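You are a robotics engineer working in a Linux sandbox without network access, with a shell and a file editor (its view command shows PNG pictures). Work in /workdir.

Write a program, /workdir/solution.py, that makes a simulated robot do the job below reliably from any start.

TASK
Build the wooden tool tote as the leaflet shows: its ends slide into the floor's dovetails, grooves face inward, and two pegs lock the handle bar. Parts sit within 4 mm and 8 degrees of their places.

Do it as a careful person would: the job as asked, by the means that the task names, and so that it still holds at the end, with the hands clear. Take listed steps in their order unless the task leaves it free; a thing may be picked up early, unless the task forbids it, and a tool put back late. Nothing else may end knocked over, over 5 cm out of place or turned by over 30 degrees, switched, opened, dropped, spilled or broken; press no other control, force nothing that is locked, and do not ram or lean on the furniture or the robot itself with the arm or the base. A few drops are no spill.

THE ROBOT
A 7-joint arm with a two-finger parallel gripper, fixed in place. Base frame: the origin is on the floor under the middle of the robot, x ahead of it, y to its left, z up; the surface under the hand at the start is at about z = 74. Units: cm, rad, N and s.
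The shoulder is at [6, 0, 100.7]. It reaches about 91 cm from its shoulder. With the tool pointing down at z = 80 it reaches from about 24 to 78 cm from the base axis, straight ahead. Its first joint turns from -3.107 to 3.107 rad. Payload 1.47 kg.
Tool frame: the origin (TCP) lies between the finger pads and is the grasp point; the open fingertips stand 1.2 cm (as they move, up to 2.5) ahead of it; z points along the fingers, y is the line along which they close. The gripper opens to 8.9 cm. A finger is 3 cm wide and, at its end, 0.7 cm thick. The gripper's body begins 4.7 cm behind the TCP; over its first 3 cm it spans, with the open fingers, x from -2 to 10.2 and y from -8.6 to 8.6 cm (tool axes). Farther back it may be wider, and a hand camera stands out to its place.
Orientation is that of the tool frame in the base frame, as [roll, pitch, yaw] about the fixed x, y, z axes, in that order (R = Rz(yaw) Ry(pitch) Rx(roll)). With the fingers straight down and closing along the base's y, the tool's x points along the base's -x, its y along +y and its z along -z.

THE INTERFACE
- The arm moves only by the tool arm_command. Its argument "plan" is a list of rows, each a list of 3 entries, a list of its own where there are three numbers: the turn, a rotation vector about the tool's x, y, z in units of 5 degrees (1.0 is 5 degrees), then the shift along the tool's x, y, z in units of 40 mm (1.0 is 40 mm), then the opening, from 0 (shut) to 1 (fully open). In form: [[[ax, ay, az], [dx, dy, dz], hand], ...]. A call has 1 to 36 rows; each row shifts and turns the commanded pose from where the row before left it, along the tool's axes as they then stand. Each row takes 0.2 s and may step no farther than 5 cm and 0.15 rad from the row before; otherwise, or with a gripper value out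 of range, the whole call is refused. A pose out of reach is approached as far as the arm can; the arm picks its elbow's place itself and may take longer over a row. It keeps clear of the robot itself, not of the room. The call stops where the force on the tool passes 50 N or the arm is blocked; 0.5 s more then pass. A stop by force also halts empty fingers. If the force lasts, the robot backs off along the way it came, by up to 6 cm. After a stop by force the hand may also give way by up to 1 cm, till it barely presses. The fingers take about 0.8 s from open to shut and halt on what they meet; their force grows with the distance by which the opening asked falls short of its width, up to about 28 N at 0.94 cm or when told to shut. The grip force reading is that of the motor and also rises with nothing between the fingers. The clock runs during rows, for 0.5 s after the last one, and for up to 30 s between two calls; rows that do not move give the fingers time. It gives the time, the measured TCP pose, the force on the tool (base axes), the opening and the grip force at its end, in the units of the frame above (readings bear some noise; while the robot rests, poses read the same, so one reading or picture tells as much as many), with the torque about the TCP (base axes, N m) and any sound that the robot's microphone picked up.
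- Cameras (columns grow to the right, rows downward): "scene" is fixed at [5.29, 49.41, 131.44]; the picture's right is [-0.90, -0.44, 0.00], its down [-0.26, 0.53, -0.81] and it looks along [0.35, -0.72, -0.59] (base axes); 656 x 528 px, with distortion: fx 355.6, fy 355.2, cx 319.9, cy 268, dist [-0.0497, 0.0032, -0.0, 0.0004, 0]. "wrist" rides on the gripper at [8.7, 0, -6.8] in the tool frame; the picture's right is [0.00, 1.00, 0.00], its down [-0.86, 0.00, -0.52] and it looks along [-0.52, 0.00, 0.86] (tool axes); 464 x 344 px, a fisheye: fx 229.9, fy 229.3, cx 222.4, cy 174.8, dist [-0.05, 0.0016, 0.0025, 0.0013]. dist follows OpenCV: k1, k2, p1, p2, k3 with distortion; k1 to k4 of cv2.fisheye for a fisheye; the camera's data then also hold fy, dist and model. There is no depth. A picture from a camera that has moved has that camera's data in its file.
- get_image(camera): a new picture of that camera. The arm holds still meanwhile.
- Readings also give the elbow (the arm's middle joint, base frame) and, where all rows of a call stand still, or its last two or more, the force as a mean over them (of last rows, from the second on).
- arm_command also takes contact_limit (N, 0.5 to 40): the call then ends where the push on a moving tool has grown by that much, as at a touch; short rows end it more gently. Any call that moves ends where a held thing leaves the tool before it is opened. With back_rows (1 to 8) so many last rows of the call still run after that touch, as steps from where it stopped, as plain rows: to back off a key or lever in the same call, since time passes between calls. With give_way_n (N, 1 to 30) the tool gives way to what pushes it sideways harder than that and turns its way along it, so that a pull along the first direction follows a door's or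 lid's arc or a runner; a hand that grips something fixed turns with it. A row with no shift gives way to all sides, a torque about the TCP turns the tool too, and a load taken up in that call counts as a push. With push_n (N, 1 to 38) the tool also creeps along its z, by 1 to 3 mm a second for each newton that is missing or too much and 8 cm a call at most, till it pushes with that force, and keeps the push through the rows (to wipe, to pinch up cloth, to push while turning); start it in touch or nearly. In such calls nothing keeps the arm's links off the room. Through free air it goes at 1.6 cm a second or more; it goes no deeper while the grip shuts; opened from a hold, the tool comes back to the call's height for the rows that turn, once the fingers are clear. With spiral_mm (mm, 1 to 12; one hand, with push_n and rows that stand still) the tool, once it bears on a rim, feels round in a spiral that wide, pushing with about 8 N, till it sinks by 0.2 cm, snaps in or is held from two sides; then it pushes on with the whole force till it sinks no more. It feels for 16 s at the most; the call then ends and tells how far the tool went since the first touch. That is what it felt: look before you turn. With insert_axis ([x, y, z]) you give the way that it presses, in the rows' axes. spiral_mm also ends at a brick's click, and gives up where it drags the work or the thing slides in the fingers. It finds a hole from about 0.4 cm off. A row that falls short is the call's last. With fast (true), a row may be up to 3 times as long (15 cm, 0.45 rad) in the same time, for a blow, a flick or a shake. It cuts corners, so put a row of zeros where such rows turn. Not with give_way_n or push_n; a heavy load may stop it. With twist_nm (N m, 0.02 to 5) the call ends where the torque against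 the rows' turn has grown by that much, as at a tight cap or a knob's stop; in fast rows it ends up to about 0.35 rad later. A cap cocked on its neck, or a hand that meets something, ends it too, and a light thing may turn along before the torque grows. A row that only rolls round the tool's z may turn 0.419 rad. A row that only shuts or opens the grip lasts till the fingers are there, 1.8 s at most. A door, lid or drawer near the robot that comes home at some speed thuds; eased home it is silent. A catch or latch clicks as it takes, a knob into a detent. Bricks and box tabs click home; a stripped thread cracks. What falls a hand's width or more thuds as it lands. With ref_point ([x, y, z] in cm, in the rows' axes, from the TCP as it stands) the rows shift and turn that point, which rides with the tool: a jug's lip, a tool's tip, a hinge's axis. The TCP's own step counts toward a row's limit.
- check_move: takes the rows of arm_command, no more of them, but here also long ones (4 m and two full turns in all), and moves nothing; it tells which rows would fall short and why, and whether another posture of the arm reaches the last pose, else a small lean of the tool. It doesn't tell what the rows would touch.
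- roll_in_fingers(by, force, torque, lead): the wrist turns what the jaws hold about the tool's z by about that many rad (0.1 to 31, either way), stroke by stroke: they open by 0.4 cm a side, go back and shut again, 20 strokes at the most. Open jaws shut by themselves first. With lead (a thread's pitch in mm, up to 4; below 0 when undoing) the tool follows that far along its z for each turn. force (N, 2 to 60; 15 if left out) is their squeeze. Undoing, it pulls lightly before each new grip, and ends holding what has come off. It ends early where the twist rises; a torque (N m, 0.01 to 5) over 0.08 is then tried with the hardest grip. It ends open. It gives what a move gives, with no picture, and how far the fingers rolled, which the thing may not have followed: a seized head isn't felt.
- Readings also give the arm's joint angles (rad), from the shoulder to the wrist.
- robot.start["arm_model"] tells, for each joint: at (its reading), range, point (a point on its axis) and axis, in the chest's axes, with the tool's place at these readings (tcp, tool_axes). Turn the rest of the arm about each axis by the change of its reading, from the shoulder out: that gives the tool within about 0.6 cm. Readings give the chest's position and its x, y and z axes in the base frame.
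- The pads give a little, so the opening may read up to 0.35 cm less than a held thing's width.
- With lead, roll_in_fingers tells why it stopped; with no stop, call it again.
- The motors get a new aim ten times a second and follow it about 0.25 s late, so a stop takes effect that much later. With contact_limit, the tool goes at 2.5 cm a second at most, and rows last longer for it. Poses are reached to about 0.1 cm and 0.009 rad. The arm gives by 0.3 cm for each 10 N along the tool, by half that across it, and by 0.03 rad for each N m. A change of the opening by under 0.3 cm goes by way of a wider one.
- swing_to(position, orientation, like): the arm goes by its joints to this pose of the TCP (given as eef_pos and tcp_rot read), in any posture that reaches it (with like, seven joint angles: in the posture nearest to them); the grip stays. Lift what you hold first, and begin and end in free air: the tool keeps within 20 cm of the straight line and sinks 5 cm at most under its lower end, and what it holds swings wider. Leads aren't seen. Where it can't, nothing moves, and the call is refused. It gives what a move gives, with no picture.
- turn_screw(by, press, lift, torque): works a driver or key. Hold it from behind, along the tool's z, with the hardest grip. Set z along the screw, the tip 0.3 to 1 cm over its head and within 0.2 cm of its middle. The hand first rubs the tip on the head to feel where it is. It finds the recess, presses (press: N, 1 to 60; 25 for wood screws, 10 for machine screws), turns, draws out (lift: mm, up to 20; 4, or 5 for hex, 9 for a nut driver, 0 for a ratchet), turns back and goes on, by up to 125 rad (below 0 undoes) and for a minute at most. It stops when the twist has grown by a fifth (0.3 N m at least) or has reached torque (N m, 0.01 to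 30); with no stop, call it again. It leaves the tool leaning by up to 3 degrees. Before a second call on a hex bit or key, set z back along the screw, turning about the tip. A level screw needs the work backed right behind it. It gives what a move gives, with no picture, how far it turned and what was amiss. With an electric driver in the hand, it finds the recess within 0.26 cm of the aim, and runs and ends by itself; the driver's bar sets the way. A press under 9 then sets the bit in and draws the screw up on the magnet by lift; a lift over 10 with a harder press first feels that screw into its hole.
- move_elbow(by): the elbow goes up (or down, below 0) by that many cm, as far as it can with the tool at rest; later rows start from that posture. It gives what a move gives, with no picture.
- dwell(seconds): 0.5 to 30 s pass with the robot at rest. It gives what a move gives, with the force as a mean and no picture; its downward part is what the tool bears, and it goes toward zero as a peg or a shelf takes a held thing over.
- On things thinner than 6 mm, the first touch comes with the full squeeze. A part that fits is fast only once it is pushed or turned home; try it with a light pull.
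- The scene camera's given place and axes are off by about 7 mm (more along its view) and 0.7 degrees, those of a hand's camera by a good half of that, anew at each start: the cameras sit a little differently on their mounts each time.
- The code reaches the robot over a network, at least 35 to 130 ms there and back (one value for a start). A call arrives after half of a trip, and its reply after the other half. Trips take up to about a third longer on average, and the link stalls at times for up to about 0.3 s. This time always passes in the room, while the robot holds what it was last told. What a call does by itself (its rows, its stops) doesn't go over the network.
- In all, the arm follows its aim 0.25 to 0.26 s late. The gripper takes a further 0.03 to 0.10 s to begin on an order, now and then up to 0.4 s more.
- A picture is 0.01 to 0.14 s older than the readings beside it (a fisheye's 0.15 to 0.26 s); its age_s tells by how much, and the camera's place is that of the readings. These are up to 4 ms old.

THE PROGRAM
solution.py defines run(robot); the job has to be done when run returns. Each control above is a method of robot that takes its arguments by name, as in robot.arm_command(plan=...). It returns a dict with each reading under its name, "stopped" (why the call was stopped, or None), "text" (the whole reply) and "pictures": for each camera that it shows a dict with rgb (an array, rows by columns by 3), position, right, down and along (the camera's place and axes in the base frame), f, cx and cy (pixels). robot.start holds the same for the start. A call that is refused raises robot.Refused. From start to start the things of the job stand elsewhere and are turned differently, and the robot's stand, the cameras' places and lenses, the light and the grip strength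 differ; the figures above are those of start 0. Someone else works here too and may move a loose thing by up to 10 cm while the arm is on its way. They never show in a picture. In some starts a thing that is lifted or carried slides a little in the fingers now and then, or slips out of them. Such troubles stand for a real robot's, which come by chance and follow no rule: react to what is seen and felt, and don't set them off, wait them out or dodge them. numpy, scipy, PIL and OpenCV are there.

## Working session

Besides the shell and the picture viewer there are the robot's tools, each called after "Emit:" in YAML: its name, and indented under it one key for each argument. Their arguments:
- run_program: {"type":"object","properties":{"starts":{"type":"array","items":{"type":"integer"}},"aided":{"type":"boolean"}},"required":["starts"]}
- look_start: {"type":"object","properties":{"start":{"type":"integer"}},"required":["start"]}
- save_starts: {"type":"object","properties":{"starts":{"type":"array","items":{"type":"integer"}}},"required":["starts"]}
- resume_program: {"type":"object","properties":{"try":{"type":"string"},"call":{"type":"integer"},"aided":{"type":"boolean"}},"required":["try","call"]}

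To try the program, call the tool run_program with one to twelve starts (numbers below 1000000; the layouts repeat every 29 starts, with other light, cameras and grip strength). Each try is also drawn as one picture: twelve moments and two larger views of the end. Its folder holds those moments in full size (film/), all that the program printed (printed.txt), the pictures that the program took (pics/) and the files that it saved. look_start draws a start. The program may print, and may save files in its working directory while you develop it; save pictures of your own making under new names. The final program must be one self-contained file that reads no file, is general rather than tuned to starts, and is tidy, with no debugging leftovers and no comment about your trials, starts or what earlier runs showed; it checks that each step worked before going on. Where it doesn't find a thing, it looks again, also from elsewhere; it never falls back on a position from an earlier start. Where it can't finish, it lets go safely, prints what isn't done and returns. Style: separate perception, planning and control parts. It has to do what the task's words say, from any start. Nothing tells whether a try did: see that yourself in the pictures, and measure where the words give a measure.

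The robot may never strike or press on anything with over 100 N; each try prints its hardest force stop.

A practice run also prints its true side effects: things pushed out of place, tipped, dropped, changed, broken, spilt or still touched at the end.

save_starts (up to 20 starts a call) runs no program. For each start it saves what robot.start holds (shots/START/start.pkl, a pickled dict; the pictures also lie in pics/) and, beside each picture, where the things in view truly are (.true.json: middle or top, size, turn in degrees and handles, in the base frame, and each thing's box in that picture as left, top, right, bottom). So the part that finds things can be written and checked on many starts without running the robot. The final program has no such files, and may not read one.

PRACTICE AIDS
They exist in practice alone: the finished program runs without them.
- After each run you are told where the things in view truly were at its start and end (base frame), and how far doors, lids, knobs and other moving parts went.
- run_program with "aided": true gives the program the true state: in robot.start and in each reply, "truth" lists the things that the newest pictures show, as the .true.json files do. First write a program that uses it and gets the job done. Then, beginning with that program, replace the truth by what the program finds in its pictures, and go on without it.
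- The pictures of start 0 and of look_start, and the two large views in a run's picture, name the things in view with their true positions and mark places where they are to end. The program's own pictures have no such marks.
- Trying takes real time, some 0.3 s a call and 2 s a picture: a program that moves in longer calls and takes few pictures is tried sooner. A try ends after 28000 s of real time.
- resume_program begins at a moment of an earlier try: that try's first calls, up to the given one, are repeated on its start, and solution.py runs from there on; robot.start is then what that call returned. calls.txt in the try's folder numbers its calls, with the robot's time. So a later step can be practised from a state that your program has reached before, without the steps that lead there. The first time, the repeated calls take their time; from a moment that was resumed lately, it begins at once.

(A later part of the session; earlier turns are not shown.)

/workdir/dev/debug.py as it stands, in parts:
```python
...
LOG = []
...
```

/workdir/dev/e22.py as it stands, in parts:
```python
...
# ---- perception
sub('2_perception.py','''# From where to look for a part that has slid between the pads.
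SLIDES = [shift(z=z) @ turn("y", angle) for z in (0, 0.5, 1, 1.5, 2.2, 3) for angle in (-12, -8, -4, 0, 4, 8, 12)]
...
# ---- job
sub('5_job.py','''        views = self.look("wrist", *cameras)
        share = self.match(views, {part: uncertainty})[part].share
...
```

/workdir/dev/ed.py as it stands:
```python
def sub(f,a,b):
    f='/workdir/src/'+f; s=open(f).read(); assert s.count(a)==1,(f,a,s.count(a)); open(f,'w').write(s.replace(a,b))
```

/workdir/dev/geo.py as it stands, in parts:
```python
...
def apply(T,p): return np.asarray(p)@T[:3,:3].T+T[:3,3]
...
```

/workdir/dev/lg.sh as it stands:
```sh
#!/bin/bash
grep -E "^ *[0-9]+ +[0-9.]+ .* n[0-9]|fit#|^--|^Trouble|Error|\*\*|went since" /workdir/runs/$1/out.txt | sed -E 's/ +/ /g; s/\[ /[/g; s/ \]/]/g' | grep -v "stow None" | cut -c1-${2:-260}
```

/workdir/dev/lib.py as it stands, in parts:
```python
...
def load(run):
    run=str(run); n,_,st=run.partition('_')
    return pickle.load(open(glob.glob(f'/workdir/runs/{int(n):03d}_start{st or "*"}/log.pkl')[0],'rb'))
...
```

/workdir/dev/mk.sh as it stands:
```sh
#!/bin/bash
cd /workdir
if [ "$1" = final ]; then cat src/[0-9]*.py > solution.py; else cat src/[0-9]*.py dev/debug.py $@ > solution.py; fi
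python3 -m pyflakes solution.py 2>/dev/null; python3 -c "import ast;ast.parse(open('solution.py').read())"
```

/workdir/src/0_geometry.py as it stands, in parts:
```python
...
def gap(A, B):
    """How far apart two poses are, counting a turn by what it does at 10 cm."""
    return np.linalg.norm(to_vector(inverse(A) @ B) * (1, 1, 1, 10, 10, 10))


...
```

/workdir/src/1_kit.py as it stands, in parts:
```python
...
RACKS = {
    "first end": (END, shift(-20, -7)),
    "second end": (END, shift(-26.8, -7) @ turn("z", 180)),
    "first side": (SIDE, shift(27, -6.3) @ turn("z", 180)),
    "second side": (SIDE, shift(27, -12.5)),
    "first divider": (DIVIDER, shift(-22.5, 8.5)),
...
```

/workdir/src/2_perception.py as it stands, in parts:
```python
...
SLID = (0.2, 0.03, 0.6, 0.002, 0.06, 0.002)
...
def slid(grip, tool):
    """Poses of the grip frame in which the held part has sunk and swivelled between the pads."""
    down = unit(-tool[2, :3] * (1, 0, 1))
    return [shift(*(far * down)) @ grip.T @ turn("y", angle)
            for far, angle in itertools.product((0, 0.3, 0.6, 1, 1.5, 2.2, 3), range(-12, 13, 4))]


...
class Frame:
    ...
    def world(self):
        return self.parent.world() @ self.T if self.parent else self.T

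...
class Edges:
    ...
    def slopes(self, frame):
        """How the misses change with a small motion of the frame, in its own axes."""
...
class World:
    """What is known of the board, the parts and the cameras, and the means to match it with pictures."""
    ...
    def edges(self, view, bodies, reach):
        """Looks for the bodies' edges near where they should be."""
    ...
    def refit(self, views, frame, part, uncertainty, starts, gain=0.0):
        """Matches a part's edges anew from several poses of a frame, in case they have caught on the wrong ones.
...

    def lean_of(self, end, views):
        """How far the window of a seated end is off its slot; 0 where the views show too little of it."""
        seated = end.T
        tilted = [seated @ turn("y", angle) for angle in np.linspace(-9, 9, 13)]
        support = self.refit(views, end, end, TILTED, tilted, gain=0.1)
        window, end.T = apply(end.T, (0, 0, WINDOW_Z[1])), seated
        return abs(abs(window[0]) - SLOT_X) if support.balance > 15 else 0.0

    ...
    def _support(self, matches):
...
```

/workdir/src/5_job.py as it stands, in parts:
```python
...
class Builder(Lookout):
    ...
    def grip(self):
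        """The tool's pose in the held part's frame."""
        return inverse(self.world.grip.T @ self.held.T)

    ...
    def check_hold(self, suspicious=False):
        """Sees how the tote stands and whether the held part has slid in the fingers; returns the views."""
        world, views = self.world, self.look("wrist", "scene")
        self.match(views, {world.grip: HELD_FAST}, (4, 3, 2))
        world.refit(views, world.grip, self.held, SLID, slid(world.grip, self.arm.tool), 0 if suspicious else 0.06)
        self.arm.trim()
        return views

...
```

```bash
cd /workdir/dev; cat > t_tell2.py <<'E'
from lib import *
import sys
R=sum((pickle.load(open(f,'rb')) for f in sys.argv[1:]),[])
def err(r,T):
    c=RACKS[r['name']][0].corners; return np.abs(apply(T@r['P'],c)-apply(r['true']@r['P'],c))[:,[0,2]].max()
def now(r):
    h=r['h']; o=h[0]; n=max(h[1:],key=lambda m:m['s'][1]-3*gap(o['T'],m['T']))
    return n if n['s'][1]>o['s'][1]+6 and n['s'][0]>o['s'][0]+.06 else o
def tellrule(c,pen,db,ds):
    def f(r):
        B=lambda m:3*m['t'][c][0]-2*m['t'][c][1]; S=lambda m:m['t'][c][0]/(m['t'][c][1]+2)
        h=r['h']; o=h[0]; n=max(h[1:],key=lambda m:B(m)-pen*gap(o['T'],m['T']))
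        return n if B(n)>B(o)+db and S(n)>S(o)+ds else o
    return f
def ev(f,label):
    out=label
    for kind in ('end','side','divider','bar','peg'):
        E=[(r['k']>0 or r['real'],err(r,f(r)['T'])) for r in R if r['name'].endswith(kind)]
        out+=' | %s FP %d/%d miss %d/%d'%(kind,sum(not s and e>.25 for s,e in E),sum(not s for s,e in E),sum(s and e>.25 for s,e in E),sum(s for s,e in E))
    print(out)
if __name__=='__main__':
    ev(now,'now            ')
    for c,pen,db,ds in itertools.product((0,1,2),(1,3),(3,6),(.06,.12)): ev(tellrule(c,pen,db,ds),'c%d p%d b%d s%.2f '%(c,pen,db,ds))
    for r in R:
        if r['name'].endswith('divider'):
            h=r['h']; o=h[0]; B=lambda m:3*m['t'][1][0]-2*m['t'][1][1]; S=lambda m:m['t'][1][0]/(m['t'][1][1]+2)
            good=[m for m in h[1:] if err(r,m['T'])<.25]; bad=[m for m in h[1:] if err(r,m['T'])>.4]
            d=lambda m:'%.2f/%3.0f (%.2f/%3.0f) e%.2f'%(S(m),B(m),*m['s'],err(r,m['T']))
            print(r['tag'],r['name'][:6],r['k'],r['real'],'old',d(o),'good',d(max(good,key=B)) if good else None,'bad',d(max(bad,key=B)))
E
python3 t_tell2.py tell_a.pkl
```

```text
now             | end FP 0/7 miss 1/14 | side FP 0/7 miss 0/17 | divider FP 0/6 miss 5/12 | bar FP 0/8 miss 5/16 | peg FP 0/4 miss 0/8
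c0 p1 b3 s0.06  | end FP 0/7 miss 3/14 | side FP 0/7 miss 0/17 | divider FP 0/6 miss 5/12 | bar FP 1/8 miss 6/16 | peg FP 0/4 miss 0/8
c0 p1 b3 s0.12  | end FP 0/7 miss 3/14 | side FP 0/7 miss 0/17 | divider FP 0/6 miss 6/12 | bar FP 0/8 miss 6/16 | peg FP 0/4 miss 0/8
c0 p1 b6 s0.06  | end FP 0/7 miss 3/14 | side FP 0/7 miss 0/17 | divider FP 0/6 miss 6/12 | bar FP 1/8 miss 6/16 | peg FP 0/4 miss 0/8
c0 p1 b6 s0.12  | end FP 0/7 miss 3/14 | side FP 0/7 miss 0/17 | divider FP 0/6 miss 6/12 | bar FP 0/8 miss 6/16 | peg FP 0/4 miss 0/8
c0 p3 b3 s0.06  | end FP 0/7 miss 2/14 | side FP 0/7 miss 0/17 | divider FP 0/6 miss 5/12 | bar FP 1/8 miss 6/16 | peg FP 0/4 miss 0/8
c0 p3 b3 s0.12  | end FP 0/7 miss 2/14 | side FP 0/7 miss 0/17 | divider FP 0/6 miss 6/12 | bar FP 0/8 miss 6/16 | peg FP 0/4 miss 0/8
c0 p3 b6 s0.06  | end FP 0/7 miss 2/14 | side FP 0/7 miss 0/17 | divider FP 0/6 miss 6/12 | bar FP 1/8 miss 6/16 | peg FP 0/4 miss 0/8
c0 p3 b6 s0.12  | end FP 0/7 miss 2/14 | side FP 0/7 miss 0/17 | divider FP 0/6 miss 6/12 | bar FP 0/8 miss 6/16 | peg FP 0/4 miss 0/8
c1 p1 b3 s0.06  | end FP 0/7 miss 3/14 | side FP 0/7 miss 0/17 | divider FP 0/6 miss 6/12 | bar FP 1/8 miss 7/16 | peg FP 0/4 miss 0/8
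c1 p1 b3 s0.12  | end FP 0/7 miss 3/14 | side FP 0/7 miss 0/17 | divider FP 0/6 miss 6/12 | bar FP 0/8 miss 7/16 | peg FP 0/4 miss 0/8
c1 p1 b6 s0.06  | end FP 0/7 miss 3/14 | side FP 0/7 miss 0/17 | divider FP 0/6 miss 6/12 | bar FP 1/8 miss 7/16 | peg FP 0/4 miss 0/8
c1 p1 b6 s0.12  | end FP 0/7 miss 3/14 | side FP 0/7 miss 0/17 | divider FP 0/6 miss 6/12 | bar FP 0/8 miss 7/16 | peg FP 0/4 miss 0/8
c1 p3 b3 s0.06  | end FP 0/7 miss 3/14 | side FP 0/7 miss 0/17 | divider FP 0/6 miss 6/12 | bar FP 1/8 miss 7/16 | peg FP 0/4 miss 0/8
c1 p3 b3 s0.12  | end FP 0/7 miss 3/14 | side FP 0/7 miss 0/17 | divider FP 0/6 miss 6/12 | bar FP 0/8 miss 7/16 | peg FP 0/4 miss 0/8
c1 p3 b6 s0.06  | end FP 0/7 miss 3/14 | side FP 0/7 miss 0/17 | divider FP 0/6 miss 6/12 | bar FP 1/8 miss 7/16 | peg FP 0/4 miss 0/8
c1 p3 b6 s0.12  | end FP 0/7 miss 3/14 | side FP 0/7 miss 0/17 | divider FP 0/6 miss 6/12 | bar FP 0/8 miss 7/16 | peg FP 0/4 miss 0/8
c2 p1 b3 s0.06  | end FP 0/7 miss 4/14 | side FP 0/7 miss 0/17 | divider FP 0/6 miss 6/12 | bar FP 1/8 miss 7/16 | peg FP 0/4 miss 0/8
c2 p1 b3 s0.12  | end FP 0/7 miss 4/14 | side FP 0/7 miss 0/17 | divider FP 0/6 miss 6/12 | bar FP 0/8 miss 7/16 | peg FP 0/4 miss 0/8
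c2 p1 b6 s0.06  | end FP 0/7 miss 4/14 | side FP 0/7 miss 0/17 | divider FP 0/6 miss 8/12 | bar FP 1/8 miss 7/16 | peg FP 0/4 miss 0/8
c2 p1 b6 s0.12  | end FP 0/7 miss 4/14 | side FP 0/7 miss 0/17 | divider FP 0/6 miss 8/12 | bar FP 0/8 miss 7/16 | peg FP 0/4 miss 0/8
c2 p3 b3 s0.06  | end FP 0/7 miss 4/14 | side FP 0/7 miss 0/17 | divider FP 0/6 miss 6/12 | bar FP 1/8 miss 5/16 | peg FP 0/4 miss 0/8
c2 p3 b3 s0.12  | end FP 0/7 miss 4/14 | side FP 0/7 miss 0/17 | divider FP 0/6 miss 6/12 | bar FP 0/8 miss 5/16 | peg FP 0/4 miss 0/8
c2 p3 b6 s0.06  | end FP 0/7 miss 4/14 | side FP 0/7 miss 0/17 | divider FP 0/6 miss 8/12 | bar FP 1/8 miss 5/16 | peg FP 0/4 miss 0/8
c2 p3 b6 s0.12  | end FP 0/7 miss 4/14 | side FP 0/7 miss 0/17 | divider FP 0/6 miss 8/12 | bar FP 0/8 miss 5/16 | peg FP 0/4 miss 0/8
024_start26#73 first  0 False old 0.78/  9 (0.94/ 65) e0.00 good 0.81/ 11 (0.95/ 68) e0.08 bad 0.79/ 10 (0.93/ 67) e0.46
024_start26#73 first  1 False old 0.44/ -7 (0.74/ 21) e1.17 good 0.81/ 11 (0.95/ 68) e0.08 bad 0.81/ 11 (0.95/ 68) e0.64
024_start26#73 first  2 False old 0.76/  8 (0.93/ 64) e0.79 good 0.82/ 11 (0.95/ 69) e0.21 bad 0.79/ 10 (0.94/ 65) e0.41
024_start26#81 second 0 False old 0.81/ 12 (0.94/ 63) e0.00 good 0.82/ 13 (0.94/ 64) e0.05 bad 0.71/  7 (0.89/ 55) e0.59
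024_start26#81 second 1 False old 0.29/-17 (0.74/ 20) e1.02 good 0.85/ 15 (0.95/ 67) e0.24 bad 0.68/  5 (0.82/ 40) e2.35
024_start26#81 second 2 False old 0.26/-19 (0.66/  2) e1.16 good 0.84/ 14 (0.95/ 66) e0.24 bad 0.68/  5 (0.90/ 56) e0.51
024_start26#89 third  0 False old 0.77/  8 (0.87/ 49) e0.00 good 0.79/  9 (0.88/ 51) e0.15 bad 0.77/  8 (0.88/ 50) e0.42
024_start26#89 third  1 False old 0.62/  2 (0.83/ 41) e0.69 good 0.80/  9 (0.89/ 54) e0.16 bad 0.77/  8 (0.88/ 50) e0.44
024_start26#89 third  2 False old 0.75/  7 (0.88/ 52) e0.70 good 0.79/  9 (0.86/ 48) e0.17 bad 0.75/  8 (0.87/ 48) e0.87
024_start28#73 first  0 False old 0.87/ 15 (0.97/ 89) e0.00 good 0.87/ 15 (0.97/ 89) e0.16 bad 0.86/ 14 (0.96/ 85) e0.42
024_start28#73 first  1 False old 0.42/-10 (0.65/ -1) e1.17 good 0.85/ 14 (0.95/ 85) e0.16 bad 0.82/ 14 (0.94/ 86) e0.78
024_start28#73 first  2 False old 0.32/-15 (0.67/  4) e0.80 good 0.85/ 14 (0.96/ 88) e0.22 bad 0.83/ 15 (0.93/ 82) e0.64
024_start28#81 second 0 False old 0.82/ 11 (0.95/ 66) e0.00 good 0.84/ 12 (0.96/ 68) e0.02 bad 0.76/  8 (0.90/ 59) e0.71
024_start28#81 second 1 False old 0.31/-12 (0.66/  3) e0.99 good 0.84/ 11 (0.96/ 68) e0.02 bad 0.84/ 13 (0.92/ 65) e0.42
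024_start28#81 second 2 False old 0.35/-10 (0.67/  5) e1.12 good 0.84/ 11 (0.96/ 68) e0.03 bad 0.80/ 11 (0.88/ 56) e0.46
024_start28#89 third  0 False old 0.78/  7 (0.94/ 64) e0.00 good 0.81/  9 (0.94/ 64) e0.06 bad 0.81/  8 (0.95/ 62) e2.57
024_start28#89 third  1 False old 0.61/  2 (0.81/ 36) e0.68 good 0.81/  9 (0.94/ 64) e0.05 bad 0.81/  9 (0.96/ 66) e2.66
024_start28#89 third  2 False old 0.42/ -5 (0.82/ 37) e0.69 good 0.81/  9 (0.94/ 64) e0.04 bad 0.80/  8 (0.93/ 59) e2.59
```

```bash
cd /workdir/dev; cat > t_tell3.py <<'E'
from t_tell2 import *
for c in (0,1):
  S=lambda m:m['t'][c][0]/(m['t'][c][1]+2)
  for kind in ('end','side','divider','bar','peg'):
    rs=[r for r in R if r['name'].endswith(kind)]
    print(c,kind,'ok  ',np.sort([S(r['h'][0]) for r in rs if err(r,r['h'][0]['T'])<.2]).round(2))
    print(c,kind,'slid',np.sort([S(r['h'][0]) for r in rs if err(r,r['h'][0]['T'])>=.2]).round(2))
for r in R:
    if r['name'].endswith('bar') or r['name'].endswith('end'):
        h=r['h']; o=h[0]; B=lambda m:3*m['t'][0][0]-2*m['t'][0][1]; S=lambda m:m['t'][0][0]/(m['t'][0][1]+2)
        good=[m for m in h[1:] if err(r,m['T'])<.25]; bad=[m for m in h[1:] if err(r,m['T'])>.4]
        d=lambda m:'%.2f/%3.0f (%.2f/%3.0f) e%.2f'%(S(m),B(m),*m['s'],err(r,m['T']))
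        if err(r,now(r)['T'])>.25: print(r['tag'],r['name'][:6],r['k'],r['real'],'old',d(o),'good',d(max(good,key=B)) if good else None,'now',d(now(r)))
E
python3 t_tell3.py tell_a.pkl; cd ..; dev/lg.sh 023_start27 230 | sed -n '/choose handle bar/,/choose first peg/p' | head -50
```

```text
0 end ok   [0.79 0.82 0.83 0.88 0.89 0.9  0.93]
0 end slid [0.51 0.51 0.52 0.53 0.59 0.6  0.63 0.63 0.7  0.72 0.73 0.74 0.75 0.77]
0 side ok   [0.87 0.89 0.92 0.93 0.94 0.94 0.96]
0 side slid [0.4  0.44 0.45 0.45 0.46 0.46 0.56 0.58 0.59 0.61 0.64 0.64 0.65 0.69 0.7  0.72 0.76]
0 divider ok   [0.79 0.8  0.82 0.85 0.85 0.9 ]
0 divider slid [0.23 0.25 0.29 0.3  0.33 0.41 0.42 0.45 0.62 0.62 0.78 0.79]
0 bar ok   [0.82 0.86 0.88 0.88 0.9  0.93 0.95 0.95]
0 bar slid [0.31 0.41 0.44 0.46 0.5  0.52 0.52 0.55 0.58 0.59 0.61 0.61 0.66 0.69 0.7  0.71]
0 peg ok   [0.76 0.89 0.9  0.92]
0 peg slid [0.22 0.23 0.24 0.26 0.38 0.53 0.56 0.63]
1 end ok   [0.81 0.82 0.83 0.87 0.88 0.9  0.92]
1 end slid [0.53 0.54 0.54 0.55 0.61 0.62 0.62 0.63 0.7  0.72 0.73 0.73 0.74 0.77]
1 side ok   [0.87 0.88 0.89 0.9  0.92 0.93 0.95]
1 side slid [0.44 0.45 0.47 0.47 0.5  0.53 0.56 0.57 0.57 0.6  0.62 0.64 0.64 0.66 0.68 0.69 0.72]
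1 divider ok   [0.77 0.78 0.78 0.81 0.82 0.87]
1 divider slid [0.26 0.29 0.31 0.32 0.35 0.42 0.42 0.44 0.61 0.62 0.75 0.76]
1 bar ok   [0.82 0.83 0.83 0.86 0.86 0.91 0.92 0.92]
1 bar slid [0.31 0.44 0.45 0.47 0.49 0.51 0.52 0.55 0.55 0.61 0.62 0.64 0.65 0.69 0.7  0.71]
1 peg ok   [0.74 0.85 0.87 0.89]
1 peg slid [0.23 0.24 0.25 0.26 0.37 0.52 0.53 0.61]
014_start7#36 second 2 False old 0.72/ 10 (0.88/ 81) e0.78 good 0.91/ 30 (0.97/113) e0.02 now 0.94/ 33 (0.98/116) e0.28
024_start26#97 handle 2 False old 0.69/  9 (0.75/ 41) e1.83 good 0.95/ 60 (0.94/128) e0.12 now 0.96/ 66 (0.95/139) e0.28
024_start26#100 handle 1 False old 0.71/ 13 (0.77/ 51) e1.91 good 0.92/ 55 (0.93/123) e0.16 now 0.93/ 56 (0.93/124) e0.29
024_start26#100 handle 2 False old 0.66/  3 (0.75/ 40) e2.08 good 0.93/ 56 (0.92/120) e0.22 now 0.94/ 58 (0.94/129) e0.33
024_start28#100 handle 1 False old 0.58/-12 (0.65/ -4) e1.87 good 0.95/ 49 (0.96/126) e0.03 now 0.96/ 51 (0.97/133) e0.29
024_start28#103 handle 2 False old 0.31/-56 (0.34/-123) e1.44 good 0.95/ 46 (0.96/114) e0.16 now 0.95/ 48 (0.97/121) e0.42
** choose handle bar exact w2.0 (3.0 11.8 4.2 f0 t0,0) -> (14.5 0.2 14.9 f0 t0,0) checks 1 0.5s
215 614.7 hover<approach n19 at [2.91 11.59 7.42] e[-0.10 -0.22 0.21 | -3 2 3] F [0.5 0.1 -0.4] M [0.01 -0.01 0.03] w 3.23 
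 fit#112 inspect kit[0.04 0.02 0.03 | 0 0 -1] handle bar [0.01 0.06 -0.00 | 0 -0 -2] s0.96 b137 floor s0.91 fit s0.93
217 618.6 pick<advance n11 at [3.09 11.93 4.07] e[0.06 0.12 -0.14 | -3 4 -2] F [-0.8 0.7 0.2] M [-0.02 -0.01 -0.01] w 3.23 co=5 
218 619.8 set_opening<grip n1 at [3.05 11.93 4.11] e[0.01 0.12 -0.10 | 2 -5 -1] F [-0.4 0.1 0.9] M [-0.01 0.01 0.04] w 1.99 
219 622.0 carry<advance n7 at [3.08 11.87 6.24] e[0.05 0.07 -0.22 | 2 -5 -3] F [0.5 0.1 -0.5] M [0.01 -0.02 -0.02] w 1.99 co=8 
220 636.5 carry<advance n36 at [32.12 11.57 10.8] e[0.12 0.07 -0.26 | -0 -0 -3] F [-0.1 -1.1 -1.] M [0. -0.01 -0.] w 1.99 co=4 
221 643.4 carry<advance n18 at [32.22 0.45 14.57] e[-0.00 0.16 -0.19 | 2 -1 -3] F [-0.4 -0.7 -0.7] M [-0.01 -0.01 0.01] w 1.99 co=4 
222 644.2 carry<advance n1 at [32.22 0.44 14.55] e[-0.01 0.15 -0.21 | -0 -0 -3] F [-0.4 -0.1 -0.4] M [0.02 -0.05 -0.] w 1.99 co=4 
223 646.4 enter_window<fit_bar n8 at [31.27 0.26 14.63] e[0.03 0.09 -0.13 | -0 -0 2] F [0.1 -0.2 -0.7] M [0.03 -0.03 0.04] w 1.99 co=6 
 fit#115 check_hold kit[0.04 0.02 -0.04 | 0 0 1] grip[-0.01 0.01 -0.10 | -0 -6 0] handle bar [28.22 0.17 0.06 | 2 -3 2] s0.87 b87 floor s0.81 fit s0.91
226 652.4 feel_to<enter_window n10 at [30.35 0.41 14.7] e[0.04 0.14 -0.06 | 1 0 -3] F [-0. 0.3 -1.2] M [0.01 -0.02 -0.01] w 1.99 co=4 
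227 660.2 wiggle<enter_window n36 at [29.71 0.39 14.67] e[0.30 0.13 -0.09 | -1 -2 -0] F [3.2 -0.6 -0.6] M [-0.04 -0.06 0.12] w 1.99 co=7 
 fit#118 check_hold kit[-0.02 0.02 -0.02 | 0 0 0] grip[0.00 0.02 -0.10 | -0 -6 0] handle bar [26.76 0.32 0.06 | -0 -4 5] s0.89 b95 floor s0.83 fit s0.91
 ** refit first end [0.01 0.00 -0.00 | 0 -25 -0] s0.90 b32 0.7s
230 665.5 fit_bar<join n29 at [29.61 0.23 14.73] e[14.13 0.03 -0.03 | -0 -5 -7] F [2.1 -0.1 -1.1] M [0. -0.06 0.06] w 1.99 co=6 stopped in row 3: TOUCH 
231 668.1 join<advance n10 at [32.12 0.32 14.62] e[-0.09 0.01 -0.14 | 4 0 -2] F [-0.1 0.6 -0.6] M [0.04 -0.01 0.01] w 1.99 co=12 
Trouble with the handle bar: the arm was stopped (stopped in row 3: the force on the tool changed by as much as was asked; the commanded pose now lies on the row's line, as far along as the tool got).
232 669.7 carry<put_away n4 at [32.04 0.4 14.69] e[-0.17 0.09 -0.07 | 4 0 -2] F [0.1 0.1 -0.6] M [-0.01 -0.04 0.] w 1.99 co=8 
233 683.4 carry<put_away n36 at [20.16 11.53 6.48] e[-0.24 -0.10 -0.03 | 2 0 -2] F [-1.1 0.4 -0.3] M [-0.01 -0.01 0.01] w 1.99 co=4 
234 691.2 carry<put_away n19 at [2.79 11.72 6.64] e[-0.21 -0.10 0.13 | 2 0 -4] F [-0.5 0.6 -0.9] M [-0. -0.06 -0.] w 1.99 co=4 
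235 693.6 carry<put_away n9 at [2.79 11.83 5.23] e[-0.21 0.02 0.22 | 2 0 -2] F [-0.3 -0.3 -1.5] M [0.01 -0.04 0.01] w 1.99 co=4 
236 695.6 slide<put_away n7 at [2.78 11.83 4.33] e[-0.22 0.01 0.12 | 2 0 -2] F [-0.6 0.6 -1.2] M [0.03 -0. 0.02] w 1.99 co=4.0 
237 697.6 let_go<put_away n6 at [2.71 11.75 7.33] e[-0.29 -0.06 0.12 | 2 0 -4] F [0.4 0.1 0.1] M [-0.01 0.03 0.] w 3.34 
239 704.8 hover<look_from n32 at [10.79 4.02 23.07] e[0.01 0.02 0.07 | -1 2 4] F [0.8 -0.3 1.] M [0.01 0. -0.03] w 3.34 
242 707.8 hover<look_from n11 at [-0.31 -1.12 23.1] e[-0.09 -0.12 0.10 | 5 1 -1] F [-0.5 -0.6 0.5] M [-0.01 -0.01 0.] w 3.34 
245 710.8 hover<look_from n11 at [-11.05 3.98 22.91] e[0.17 -0.02 -0.09 | 1 4 3] F [0.6 -0.3 0.2] M [-0.05 -0.01 -0.01] w 3.34 
 fit#122 take_stock kit[-0.03 -0.02 0.02 | 0 -0 -0] floor s0.97 fit s0.88
** search#123 handle bar True mid [-0.212 11.86 2.2] up [-0. 0. 1.] head -0 s0.96 b237 12s
** choose handle bar exact w2.0 (2.8 11.9 4.2 f-0 t0,0) -> (14.4 0.2 14.9 f0 t0,0) checks 1 0.4s
248 728.7 hover<approach n12 at [3.04 11.72 7.06] e[0.25 -0.14 -0.15 | -3 2 1] F [0.1 -0. 0.3] M [0.01 -0.01 0.03] w 3.34 
 fit#125 inspect kit[-0.05 -0.02 -0.00 | 0 0 -1] handle bar [-0.16 0.08 -0.00 | -0 -0 -3] s0.94 b130 floor s0.94 fit s0.96
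250 732.8 pick<advance n11 at [2.67 11.88 4.38] e[-0.14 0.04 0.17 | -0 -7 2] F [0.4 -0.6 -0.] M [-0.01 0.04 -0.03] w 3.34 co=5 
251 734.0 set_opening<grip n1 at [2.66 11.89 4.38] e[-0.15 0.04 0.17 | -0 -5 2] F [0.4 -0.6 -0.2] M [0.02 0.06 -0.02] w 2.00 
252 736.5 carry<advance n8 at [2.6 12.01 6.8] e[-0.21 0.16 0.09 | -0 -7 2] F [-0.2 0.1 -0.8] M [0.01 -0.02 0.01] w 2.00 co=8 
253 750.6 carry<advance n36 at [31.77 11.48 10.79] e[-0.23 -0.02 0.39 | -0 -2 0] F [-0.1 -0.3 -0.8] M [0. -0.01 0.01] w 2.00 co=4 
254 758.0 carry<advance n19 at [31.64 0.48 15.44] e[-0.36 0.15 0.41 | -0 -2 0] F [0.4 0.8 -0.8] M [0.02 -0.06 -0.01] w 2.00 co=4 
255 758.8 carry<advance n1 at [31.63 0.49 15.43] e[-0.37 0.16 0.40 | -0 -2 0] F [0.8 -0.3 -0.2] M [0.01 -0.03 0.03] w 2.00 co=4 
256 761.0 enter_window<fit_bar n8 at [30.65 0.3 15.33] e[-0.37 0.04 0.30 | -0 -2 1] F [0.4 -0.7 -0.7] M [0. -0. 0.02] w 2.00 co=6 
 fit#128 check_hold kit[0.09 0.03 -0.01 | 0 0 1] grip[0.16 0.01 0.17 | -0 -6 0] handle bar [27.76 0.19 0.45 | 1 -4 4] s0.90 b99 floor s0.81 fit s0.91
259 767.1 feel_to<enter_window n6 at [29.96 0.36 15.05] e[-0.15 0.04 0.02 | -0 -2 -1] F [-0.1 -0.1 -1.2] M [0.03 -0.04 0.01] w 2.00 co=4 
260 775.0 wiggle<enter_window n36 at [29.1 0.48 15.] e[-0.11 0.16 -0.03 | -1 0 -0] F [0.6 -1.1 0.4] M [-0.03 0.08 0.19] w 2.00 co=7 
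 fit#131 check_hold kit[-0.01 -0.02 -0.01 | 0 0 -0] grip[0.17 0.01 0.18 | -0 -6 -0] handle bar [26.30 0.42 0.12 | -1 -2 7] s0.91 b102 floor s0.81 fit s0.91
263 784.7 fit_bar<join n28 at [15.37 0.34 14.97] e[0.05 0.07 -0.07 | -1 -4 -7] F [0.6 -1.3 -1.4] M [-0.01 -0. 0.03] w 2.00 co=6 
264 790.1 wiggle<fit_bar n24 at [14.57 0.45 14.97] e[0.26 0.20 -0.07 | -1 -2 -7] F [-0.7 -1.3 0.] M [-0.02 0.01 0.04] w 2.00 co=7 
 fit#134 check_hold kit[-0.00 0.02 0.01 | -0 0 -1] grip[0.16 0.01 0.18 | 0 -6 -0] handle bar [11.80 0.39 0.06 | -2 -4 1] s0.89 b88 floor s0.92 fit s0.94
267 796.1 feel_to<ease_home n5 at [14.33 0.32 14.97] e[0.04 -0.01 0.01 | -1 -2 -0] F [0.1 0.8 -0.8] M [-0.01 -0.04 0.] w 2.00 co=8 
268 796.9 ease_home<fit_bar n1 at [14.24 0.36 15.08] e[0.01 0.04 0.12 | -1 -2 -0] F [0.2 -0.4 -0.8] M [-0.02 -0.02 0.] w 2.00 co=6 
269 798.9 let_go<join n6 at [14.25 0.49 18.06] e[0.01 0.16 0.10 | -1 -2 -0] F [0.3 0.6 0.1] M [-0.01 -0.01 0.] w 3.34 
 fit#137 inspect kit[0.00 0.01 0.01 | 0 0 -0] handle bar [11.46 0.27 0.01 | -1 3 12] s0.96 b145 floor s0.90 fit s0.92
```

```bash
cd /workdir/dev; cat > t_tell4.py <<'E'
from t_tell2 import *
def rule(g,pen=3):
    def f(r):
        S=lambda m:m['t'][0][0]/(m['t'][0][1]+2)
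        h=r['h']; o=h[0]; n=max(h[1:],key=lambda m:m['s'][1]-pen*gap(o['T'],m['T']))
        return n if n['s'][1]>o['s'][1]+6 and S(n)>S(o)+g else o
    return f
ev(now,'now  ')
for g,pen in itertools.product((.06,.1,.14),(3,6)): ev(rule(g,pen),'%.2f %d'%(g,pen))
E
python3 t_tell4.py tell_a.pkl
python3 - <<'E'
from ed import sub
sub('2_perception.py','''    def lean_of(self, end, views):''','''    def follow_slide(self, views, part, gain):
        """Moves the grip frame after a held part that has slid, if the edges that a slide displaces bear that out."""
        def confirmed():
            matches = []
            for e in (e for view in views for e in self.edges(view, [part], 2)):
                e.weight = e.weight * np.minimum(((e.slopes(self.grip) * SLID) ** 2).sum(1) / (2 * e.slack) ** 2, 1)
                matches.append(e)
            return self._support(matches)[part].share

        start, needed = self.grip.T, confirmed() + gain
        if needed < 1:
            self.refit(views, self.grip, part, SLID, slid(self.grip, views[0].tool))
            if confirmed() < needed:
                self.grip.T = start

    def lean_of(self, end, views):''')
sub('5_job.py','''        world.refit(views, world.grip, self.held, SLID, slid(world.grip, self.arm.tool), 0 if suspicious else 0.06)
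''','''        world.follow_slide(views, self.held, 0.03 if suspicious else 0.1)
''')
E
cat >> debug.py <<'E'

_fs = World.follow_slide
def _fs2(self, views, part, gain):
    T = self.grip.T; _fs(self, views, part, gain); tr = LOG[views[-1].id].get('truth'); self.tool.T = views[0].tool; m = ''
    if tr:
        mid = apply(part.world(), part.shape.middle); t = min(tr, key=lambda t: np.linalg.norm(t['centre'] - mid)); zs = apply(part.world(), part.shape.corners)[:, 2]
        m = 'truth off %s foot/top %s' % (np.round(self.kit.T[:3, :3].T @ (t['centre'] - mid), 2), np.round(np.array(t['foot_top_z']) - (zs.min(), zs.max()), 2))
    if m or self.grip.T is not T: print('      ** slide', part.name, 'TAKEN' if self.grip.T is not T else 'no', m)
World.follow_slide = _fs2
E
./mk.sh
```

```text
now   | end FP 0/7 miss 1/14 | side FP 0/7 miss 0/17 | divider FP 0/6 miss 5/12 | bar FP 0/8 miss 5/16 | peg FP 0/4 miss 0/8
0.06 3 | end FP 0/7 miss 1/14 | side FP 0/7 miss 0/17 | divider FP 0/6 miss 5/12 | bar FP 1/8 miss 5/16 | peg FP 0/4 miss 0/8
0.06 6 | end FP 0/7 miss 1/14 | side FP 0/7 miss 0/17 | divider FP 0/6 miss 5/12 | bar FP 1/8 miss 5/16 | peg FP 0/4 miss 0/8
0.10 3 | end FP 0/7 miss 1/14 | side FP 0/7 miss 0/17 | divider FP 0/6 miss 5/12 | bar FP 0/8 miss 5/16 | peg FP 0/4 miss 0/8
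0.10 6 | end FP 0/7 miss 1/14 | side FP 0/7 miss 0/17 | divider FP 0/6 miss 5/12 | bar FP 0/8 miss 5/16 | peg FP 0/4 miss 0/8
0.14 3 | end FP 0/7 miss 1/14 | side FP 0/7 miss 0/17 | divider FP 0/6 miss 5/12 | bar FP 0/8 miss 5/16 | peg FP 0/4 miss 0/8
0.14 6 | end FP 0/7 miss 1/14 | side FP 0/7 miss 0/17 | divider FP 0/6 miss 5/12 | bar FP 0/8 miss 5/16 | peg FP 0/4 miss 0/8
```

Emit:
run_program:
  starts: [55,57,56,39,38,33]
  aided: true

```text
start 55: the program ran to its end; ended at 711 s after 245 calls; force stops 0; side effects: none; picture: runs/025_start55/film.png
truly, at the start (base frame, cm): tote end middle [37.5, 20.0, 82.4], turned -90.0 degrees; tote side middle [32.0, -27.0, 78.8], turned -90.0 degrees; oak peg middle [50.5, -25.0, 78.1], turned -90.0 degrees; tote end middle [37.5, 26.8, 82.4], turned 90.0 degrees; tote side middle [38.2, -27.0, 78.8], turned 90.0 degrees; oak peg middle [50.5, -31.0, 78.1], turned -90.0 degrees; tote divider middle [37.5, 33.5, 78.0], turned -90.0 degrees; tote divider middle [53.0, 22.5, 78.0], turned -90.0 degrees; tote divider middle [53.0, 30.0, 78.0], turned -90.0 degrees; oak handle bar middle [56.3, 0.0, 77.4], turned -90.0 degrees; tote floor middle [44.5, 0.0, 76.1], turned -90.0 degrees; tote board middle [44.5, 0.0, 75.8], turned -90.0 degrees; tote leaflet middle [71.9, 6.2, 87.3], turned -88.0 degrees
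truly, at the end (base frame, cm): tote end middle [44.5, -11.5, 83.4], turned -90.0 degrees; tote side middle [38.8, 0.1, 79.1], turned -90.0 degrees; oak peg middle [44.5, -12.8, 88.2], turned -90.0 degrees; tote end middle [44.5, 11.6, 83.4], turned 90.0 degrees; tote side middle [50.1, 0.1, 79.1], turned 90.0 degrees; oak peg middle [44.4, 12.8, 88.2], turned -90.0 degrees; tote divider middle [44.4, 5.6, 79.8], turned -90.0 degrees; tote divider middle [44.5, -5.5, 79.8], turned -90.0 degrees; tote divider middle [44.5, 0.0, 79.8], turned -90.0 degrees; oak handle bar middle [44.5, 0.0, 87.9], turned -90.0 degrees; tote floor middle [44.5, 0.0, 76.1], turned -90.0 degrees; tote board middle [44.5, 0.0, 75.8], turned -90.0 degrees; tote leaflet middle [71.9, 6.2, 87.3], turned -88.0 degrees
The tote is built.

start 57: the program ran to its end; ended at 680 s after 246 calls; force stops 0; side effects: none; picture: runs/025_start57/film.png
truly, at the start (base frame, cm): tote end middle [19.4, 47.7, 82.4], turned -45.0 degrees; tote side middle [48.8, 10.6, 78.8], turned -45.0 degrees; oak peg middle [60.5, 25.1, 78.1], turned -45.0 degrees; tote end middle [14.6, 52.5, 82.4], turned 135.0 degrees; tote side middle [53.2, 15.0, 78.8], turned 135.0 degrees; oak peg middle [64.7, 20.9, 78.1], turned -45.0 degrees; tote divider middle [9.9, 57.3, 78.0], turned -45.0 degrees; tote divider middle [28.6, 60.5, 78.0], turned -45.0 degrees; tote divider middle [23.3, 65.8, 78.0], turned -45.0 degrees; oak handle bar middle [46.9, 46.9, 77.4], turned -45.0 degrees; tote floor middle [38.5, 38.5, 76.1], turned -45.0 degrees; tote board middle [38.5, 38.5, 75.8], turned -45.0 degrees
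truly, at the end (base frame, cm): tote end middle [46.8, 30.5, 83.4], turned -45.0 degrees; tote side middle [34.6, 34.6, 79.1], turned -44.0 degrees; oak peg middle [47.7, 29.6, 88.2], turned -44.0 degrees; tote end middle [30.4, 46.6, 83.4], turned 135.0 degrees; tote side middle [42.5, 42.7, 79.1], turned 136.0 degrees; oak peg middle [29.4, 47.5, 88.2], turned -44.0 degrees; tote divider middle [34.6, 42.5, 79.8], turned -45.0 degrees; tote divider middle [42.5, 34.7, 79.8], turned -45.0 degrees; tote divider middle [38.5, 38.6, 79.8], turned -45.0 degrees; oak handle bar middle [38.5, 38.6, 87.9], turned -44.0 degrees; tote floor middle [38.6, 38.6, 76.1], turned -45.0 degrees; tote board middle [38.5, 38.5, 75.8], turned -45.0 degrees; tote leaflet middle [65.7, 51.8, 87.3], turned -42.0 degrees
The tote is built.

start 56: the program ran to its end; ended at 688 s after 245 calls; force stops 0; side effects: none; picture: runs/025_start56/film.png
truly, at the start (base frame, cm): tote end middle [19.4, 47.7, 82.4], turned -45.0 degrees; tote side middle [48.8, 10.6, 78.8], turned -45.0 degrees; oak peg middle [60.5, 25.1, 78.1], turned -45.0 degrees; tote end middle [14.6, 52.5, 82.4], turned 135.0 degrees; tote side middle [53.2, 15.0, 78.8], turned 135.0 degrees; oak peg middle [64.7, 20.9, 78.1], turned -45.0 degrees; tote divider middle [9.9, 57.3, 78.0], turned -45.0 degrees; tote divider middle [28.6, 60.5, 78.0], turned -45.0 degrees; tote divider middle [23.3, 65.8, 78.0], turned -45.0 degrees; oak handle bar middle [46.9, 46.9, 77.4], turned -45.0 degrees; tote floor middle [38.5, 38.5, 76.1], turned -45.0 degrees; tote board middle [38.5, 38.5, 75.8], turned -45.0 degrees
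truly, at the end (base frame, cm): tote end middle [46.6, 30.4, 83.4], turned -45.0 degrees; tote side middle [34.5, 34.7, 79.1], turned -45.0 degrees; oak peg middle [47.7, 29.5, 88.2], turned -45.0 degrees; tote end middle [30.4, 46.8, 83.4], turned 135.0 degrees; tote side middle [42.5, 42.6, 79.1], turned 135.0 degrees; oak peg middle [29.5, 47.7, 88.2], turned -45.0 degrees; tote divider middle [34.6, 42.6, 79.8], turned -45.0 degrees; tote divider middle [42.4, 34.8, 79.8], turned -45.0 degrees; tote divider middle [38.5, 38.7, 79.8], turned -45.0 degrees; oak handle bar middle [38.5, 38.6, 87.9], turned -45.0 degrees; tote floor middle [38.6, 38.6, 76.1], turned -45.0 degrees; tote board middle [38.5, 38.5, 75.8], turned -45.0 degrees; tote leaflet middle [66.0, 51.4, 87.3], turned -46.0 degrees
The tote is built.

start 39: the program ran to its end; ended at 698 s after 246 calls; force stops 0; side effects: none; picture: runs/025_start39/film.png
truly, at the start (base frame, cm): tote end middle [23.0, 51.3, 82.4], turned -45.0 degrees; tote side middle [52.3, 14.1, 78.8], turned -45.0 degrees; oak peg middle [64.0, 28.6, 78.1], turned -45.0 degrees; tote end middle [18.2, 56.1, 82.4], turned 135.0 degrees; tote side middle [56.7, 18.5, 78.8], turned 135.0 degrees; oak peg middle [68.2, 24.4, 78.1], turned -45.0 degrees; tote divider middle [13.4, 60.8, 78.0], turned -45.0 degrees; tote divider middle [32.2, 64.0, 78.0], turned -45.0 degrees; tote divider middle [26.9, 69.3, 78.0], turned -45.0 degrees; oak handle bar middle [50.4, 50.4, 77.4], turned -45.0 degrees; tote floor middle [42.1, 42.1, 76.1], turned -45.0 degrees; tote board middle [42.1, 42.1, 75.8], turned -45.0 degrees
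truly, at the end (base frame, cm): tote end middle [50.1, 33.9, 83.4], turned -46.0 degrees; tote side middle [38.0, 38.1, 79.1], turned -46.0 degrees; oak peg middle [51.0, 33.0, 88.2], turned -45.0 degrees; tote end middle [34.0, 50.3, 83.4], turned 135.0 degrees; tote side middle [46.1, 46.0, 79.1], turned 134.0 degrees; oak peg middle [33.1, 51.3, 88.2], turned -45.0 degrees; tote divider middle [38.2, 46.0, 79.8], turned -45.0 degrees; tote divider middle [45.9, 38.1, 79.8], turned -46.0 degrees; tote divider middle [42.1, 42.0, 79.8], turned -45.0 degrees; oak handle bar middle [42.1, 42.1, 87.9], turned -46.0 degrees; tote floor middle [42.1, 42.1, 76.1], turned -45.0 degrees; tote board middle [42.1, 42.1, 75.8], turned -45.0 degrees; tote leaflet middle [64.4, 61.1, 87.3], turned -37.0 degrees
The tote is built.

start 38: the program ran to its end; ended at 690 s after 249 calls; force stops 0; side effects: none; picture: runs/025_start38/film.png
truly, at the start (base frame, cm): tote end middle [15.9, 51.3, 82.4], turned -45.0 degrees; tote side middle [45.3, 14.1, 78.8], turned -45.0 degrees; oak peg middle [56.9, 28.6, 78.1], turned -45.0 degrees; tote end middle [11.1, 56.1, 82.4], turned 135.0 degrees; tote side middle [49.6, 18.5, 78.8], turned 135.0 degrees; oak peg middle [61.2, 24.4, 78.1], turned -45.0 degrees; tote divider middle [6.4, 60.8, 78.0], turned -45.0 degrees; tote divider middle [25.1, 64.0, 78.0], turned -45.0 degrees; tote divider middle [19.8, 69.3, 78.0], turned -45.0 degrees; oak handle bar middle [43.3, 50.4, 77.4], turned -45.0 degrees; tote floor middle [35.0, 42.1, 76.1], turned -45.0 degrees; tote board middle [35.0, 42.1, 75.8], turned -45.0 degrees; tote leaflet middle [48.8, 68.1, 87.3], turned -45.0 degrees
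truly, at the end (base frame, cm): tote end middle [43.1, 33.9, 83.4], turned -45.0 degrees; tote side middle [30.9, 38.2, 79.1], turned -45.0 degrees; oak peg middle [43.9, 32.9, 88.2], turned -45.0 degrees; tote end middle [26.9, 50.3, 83.4], turned 135.0 degrees; tote side middle [39.0, 46.1, 79.1], turned 135.0 degrees; oak peg middle [25.9, 51.3, 88.2], turned -45.0 degrees; tote divider middle [31.1, 46.1, 79.8], turned -46.0 degrees; tote divider middle [38.8, 38.3, 79.8], turned -46.0 degrees; tote divider middle [35.0, 42.1, 79.8], turned -46.0 degrees; oak handle bar middle [34.9, 42.1, 87.9], turned -45.0 degrees; tote floor middle [35.0, 42.1, 76.1], turned -45.0 degrees; tote board middle [35.0, 42.1, 75.8], turned -45.0 degrees; tote leaflet middle [48.8, 68.1, 87.3], turned -45.0 degrees
The tote is built.

start 33: the program ran to its end; ended at 684 s after 246 calls; force stops 0; side effects: none; picture: runs/025_start33/film.png
truly, at the start (base frame, cm): tote end middle [15.9, 58.3, 82.4], turned -45.0 degrees; tote side middle [45.3, 21.2, 78.8], turned -45.0 degrees; oak peg middle [56.9, 35.7, 78.1], turned -45.0 degrees; tote end middle [11.1, 63.1, 82.4], turned 135.0 degrees; tote side middle [49.6, 25.6, 78.8], turned 135.0 degrees; oak peg middle [61.2, 31.5, 78.1], turned -45.0 degrees; tote divider middle [6.4, 67.9, 78.0], turned -45.0 degrees; tote divider middle [25.1, 71.1, 78.0], turned -45.0 degrees; tote divider middle [19.8, 76.4, 78.0], turned -45.0 degrees; oak handle bar middle [43.3, 57.5, 77.4], turned -45.0 degrees; tote floor middle [35.0, 49.1, 76.1], turned -45.0 degrees; tote board middle [35.0, 49.1, 75.8], turned -45.0 degrees
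truly, at the end (base frame, cm): tote end middle [43.3, 41.1, 83.4], turned -45.0 degrees; tote side middle [31.1, 45.3, 79.1], turned -45.0 degrees; oak peg middle [44.2, 40.2, 88.2], turned -44.0 degrees; tote end middle [27.0, 57.5, 83.4], turned 135.0 degrees; tote side middle [39.1, 53.4, 79.1], turned 135.0 degrees; oak peg middle [26.1, 58.3, 88.2], turned -45.0 degrees; tote divider middle [31.2, 53.2, 79.8], turned -45.0 degrees; tote divider middle [38.9, 45.4, 79.8], turned -45.0 degrees; tote divider middle [35.1, 49.2, 79.8], turned -45.0 degrees; oak handle bar middle [35.1, 49.3, 87.9], turned -45.0 degrees; tote floor middle [35.1, 49.2, 76.1], turned -45.0 degrees; tote board middle [35.0, 49.1, 75.8], turned -45.0 degrees; tote leaflet middle [57.7, 65.9, 87.3], turned -42.0 degrees
The tote is built.
```

```bash
cd /workdir; grep -h "TAKEN\|Trouble\|refit.* 1\.[0-9]s" runs/025_*/out.txt | sed -E 's/ +/ /g' | head -30; grep -h "slide.*divider" runs/025_*/out.txt | sed -E 's/ +/ /g' | head -20; grep -c TOUCH runs/025_*/out.txt; tail -n 3 runs/025_start33/out.txt
```

```text
 ** slide first end TAKEN truth off [-0.02 0.13 0.28] foot/top [0.24 0.22]
 ** slide second end TAKEN truth off [0. 0. 0.12] foot/top [0.18 0.17]
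 ** refit second divider [ 0.06 -0.00 -0.08 | -0 9 0] s0.96 b74 1.5s
 ** slide second divider TAKEN truth off [-0. -0.13 -0.03] foot/top [-0.05 -0.1 ]
 ** refit second peg [ -0.16 -0.00 0.17 | 0 2 -0] s0.93 b27 1.9s
 ** slide first divider no truth off [-0.01 0.05 -0.08] foot/top [-0.04 -0.02]
 ** slide second divider no truth off [ 0.01 0. -0.05] foot/top [-0.01 0.01]
 ** slide third divider no truth off [ 0.02 -0.02 0.03] foot/top [-0.03 -0.01]
 ** slide first divider no truth off [ 0.02 -0.03 0.03] foot/top [-0.03 -0.01]
 ** slide second divider no truth off [-0.02 -0. -0.01] foot/top [0.04 0.04]
 ** slide third divider no truth off [0. 0.05 0. ] foot/top [0.04 0.06]
 ** slide first divider no truth off [ 0.01 0.01 -0.02] foot/top [0.05 0.02]
 ** slide second divider no truth off [0.01 0.04 0.02] foot/top [-0.04 -0.01]
 ** slide third divider no truth off [0.03 0.07 0.05] foot/top [-0.01 0.02]
 ** slide first divider no truth off [0.02 0.02 0.12] foot/top [0.09 0.05]
 ** slide second divider no truth off [0.03 0. 0.12] foot/top [0.08 0.06]
 ** slide third divider no truth off [ 0.02 -0.04 0.11] foot/top [0.08 0.05]
 ** slide first divider no truth off [ 0.02 0.09 -0.06] foot/top [-0.01 -0.02]
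 ** slide second divider no truth off [ 0.01 0.05 -0.06] foot/top [-0.02 -0. ]
 ** slide third divider no truth off [-0.02 0.08 -0.05] foot/top [-0. 0.]
 ** slide first divider no truth off [ 0.02 -0.02 0.01] foot/top [0.06 0.06]
 ** slide second divider TAKEN truth off [-0. -0.13 -0.03] foot/top [-0.05 -0.1 ]
 ** slide third divider no truth off [0.02 0.01 0.03] foot/top [-0.01 0.07]
runs/025_start33/out.txt:4
runs/025_start38/out.txt:4
runs/025_start39/out.txt:3
runs/025_start55/out.txt:2
runs/025_start56/out.txt:3
runs/025_start57/out.txt:2
** review second peg [ 0.06  0.08 -0.  ] 0.1 [ 0.83 18.86]
The tote is built.
kit [34.961 49.171 75.208] -45.04853738108303 mount [  0.46   0.08  -0.42 |  -2   -0    1] spread 0.3247319996472315 -0.01603832492242266 cpu 77.480102425
```

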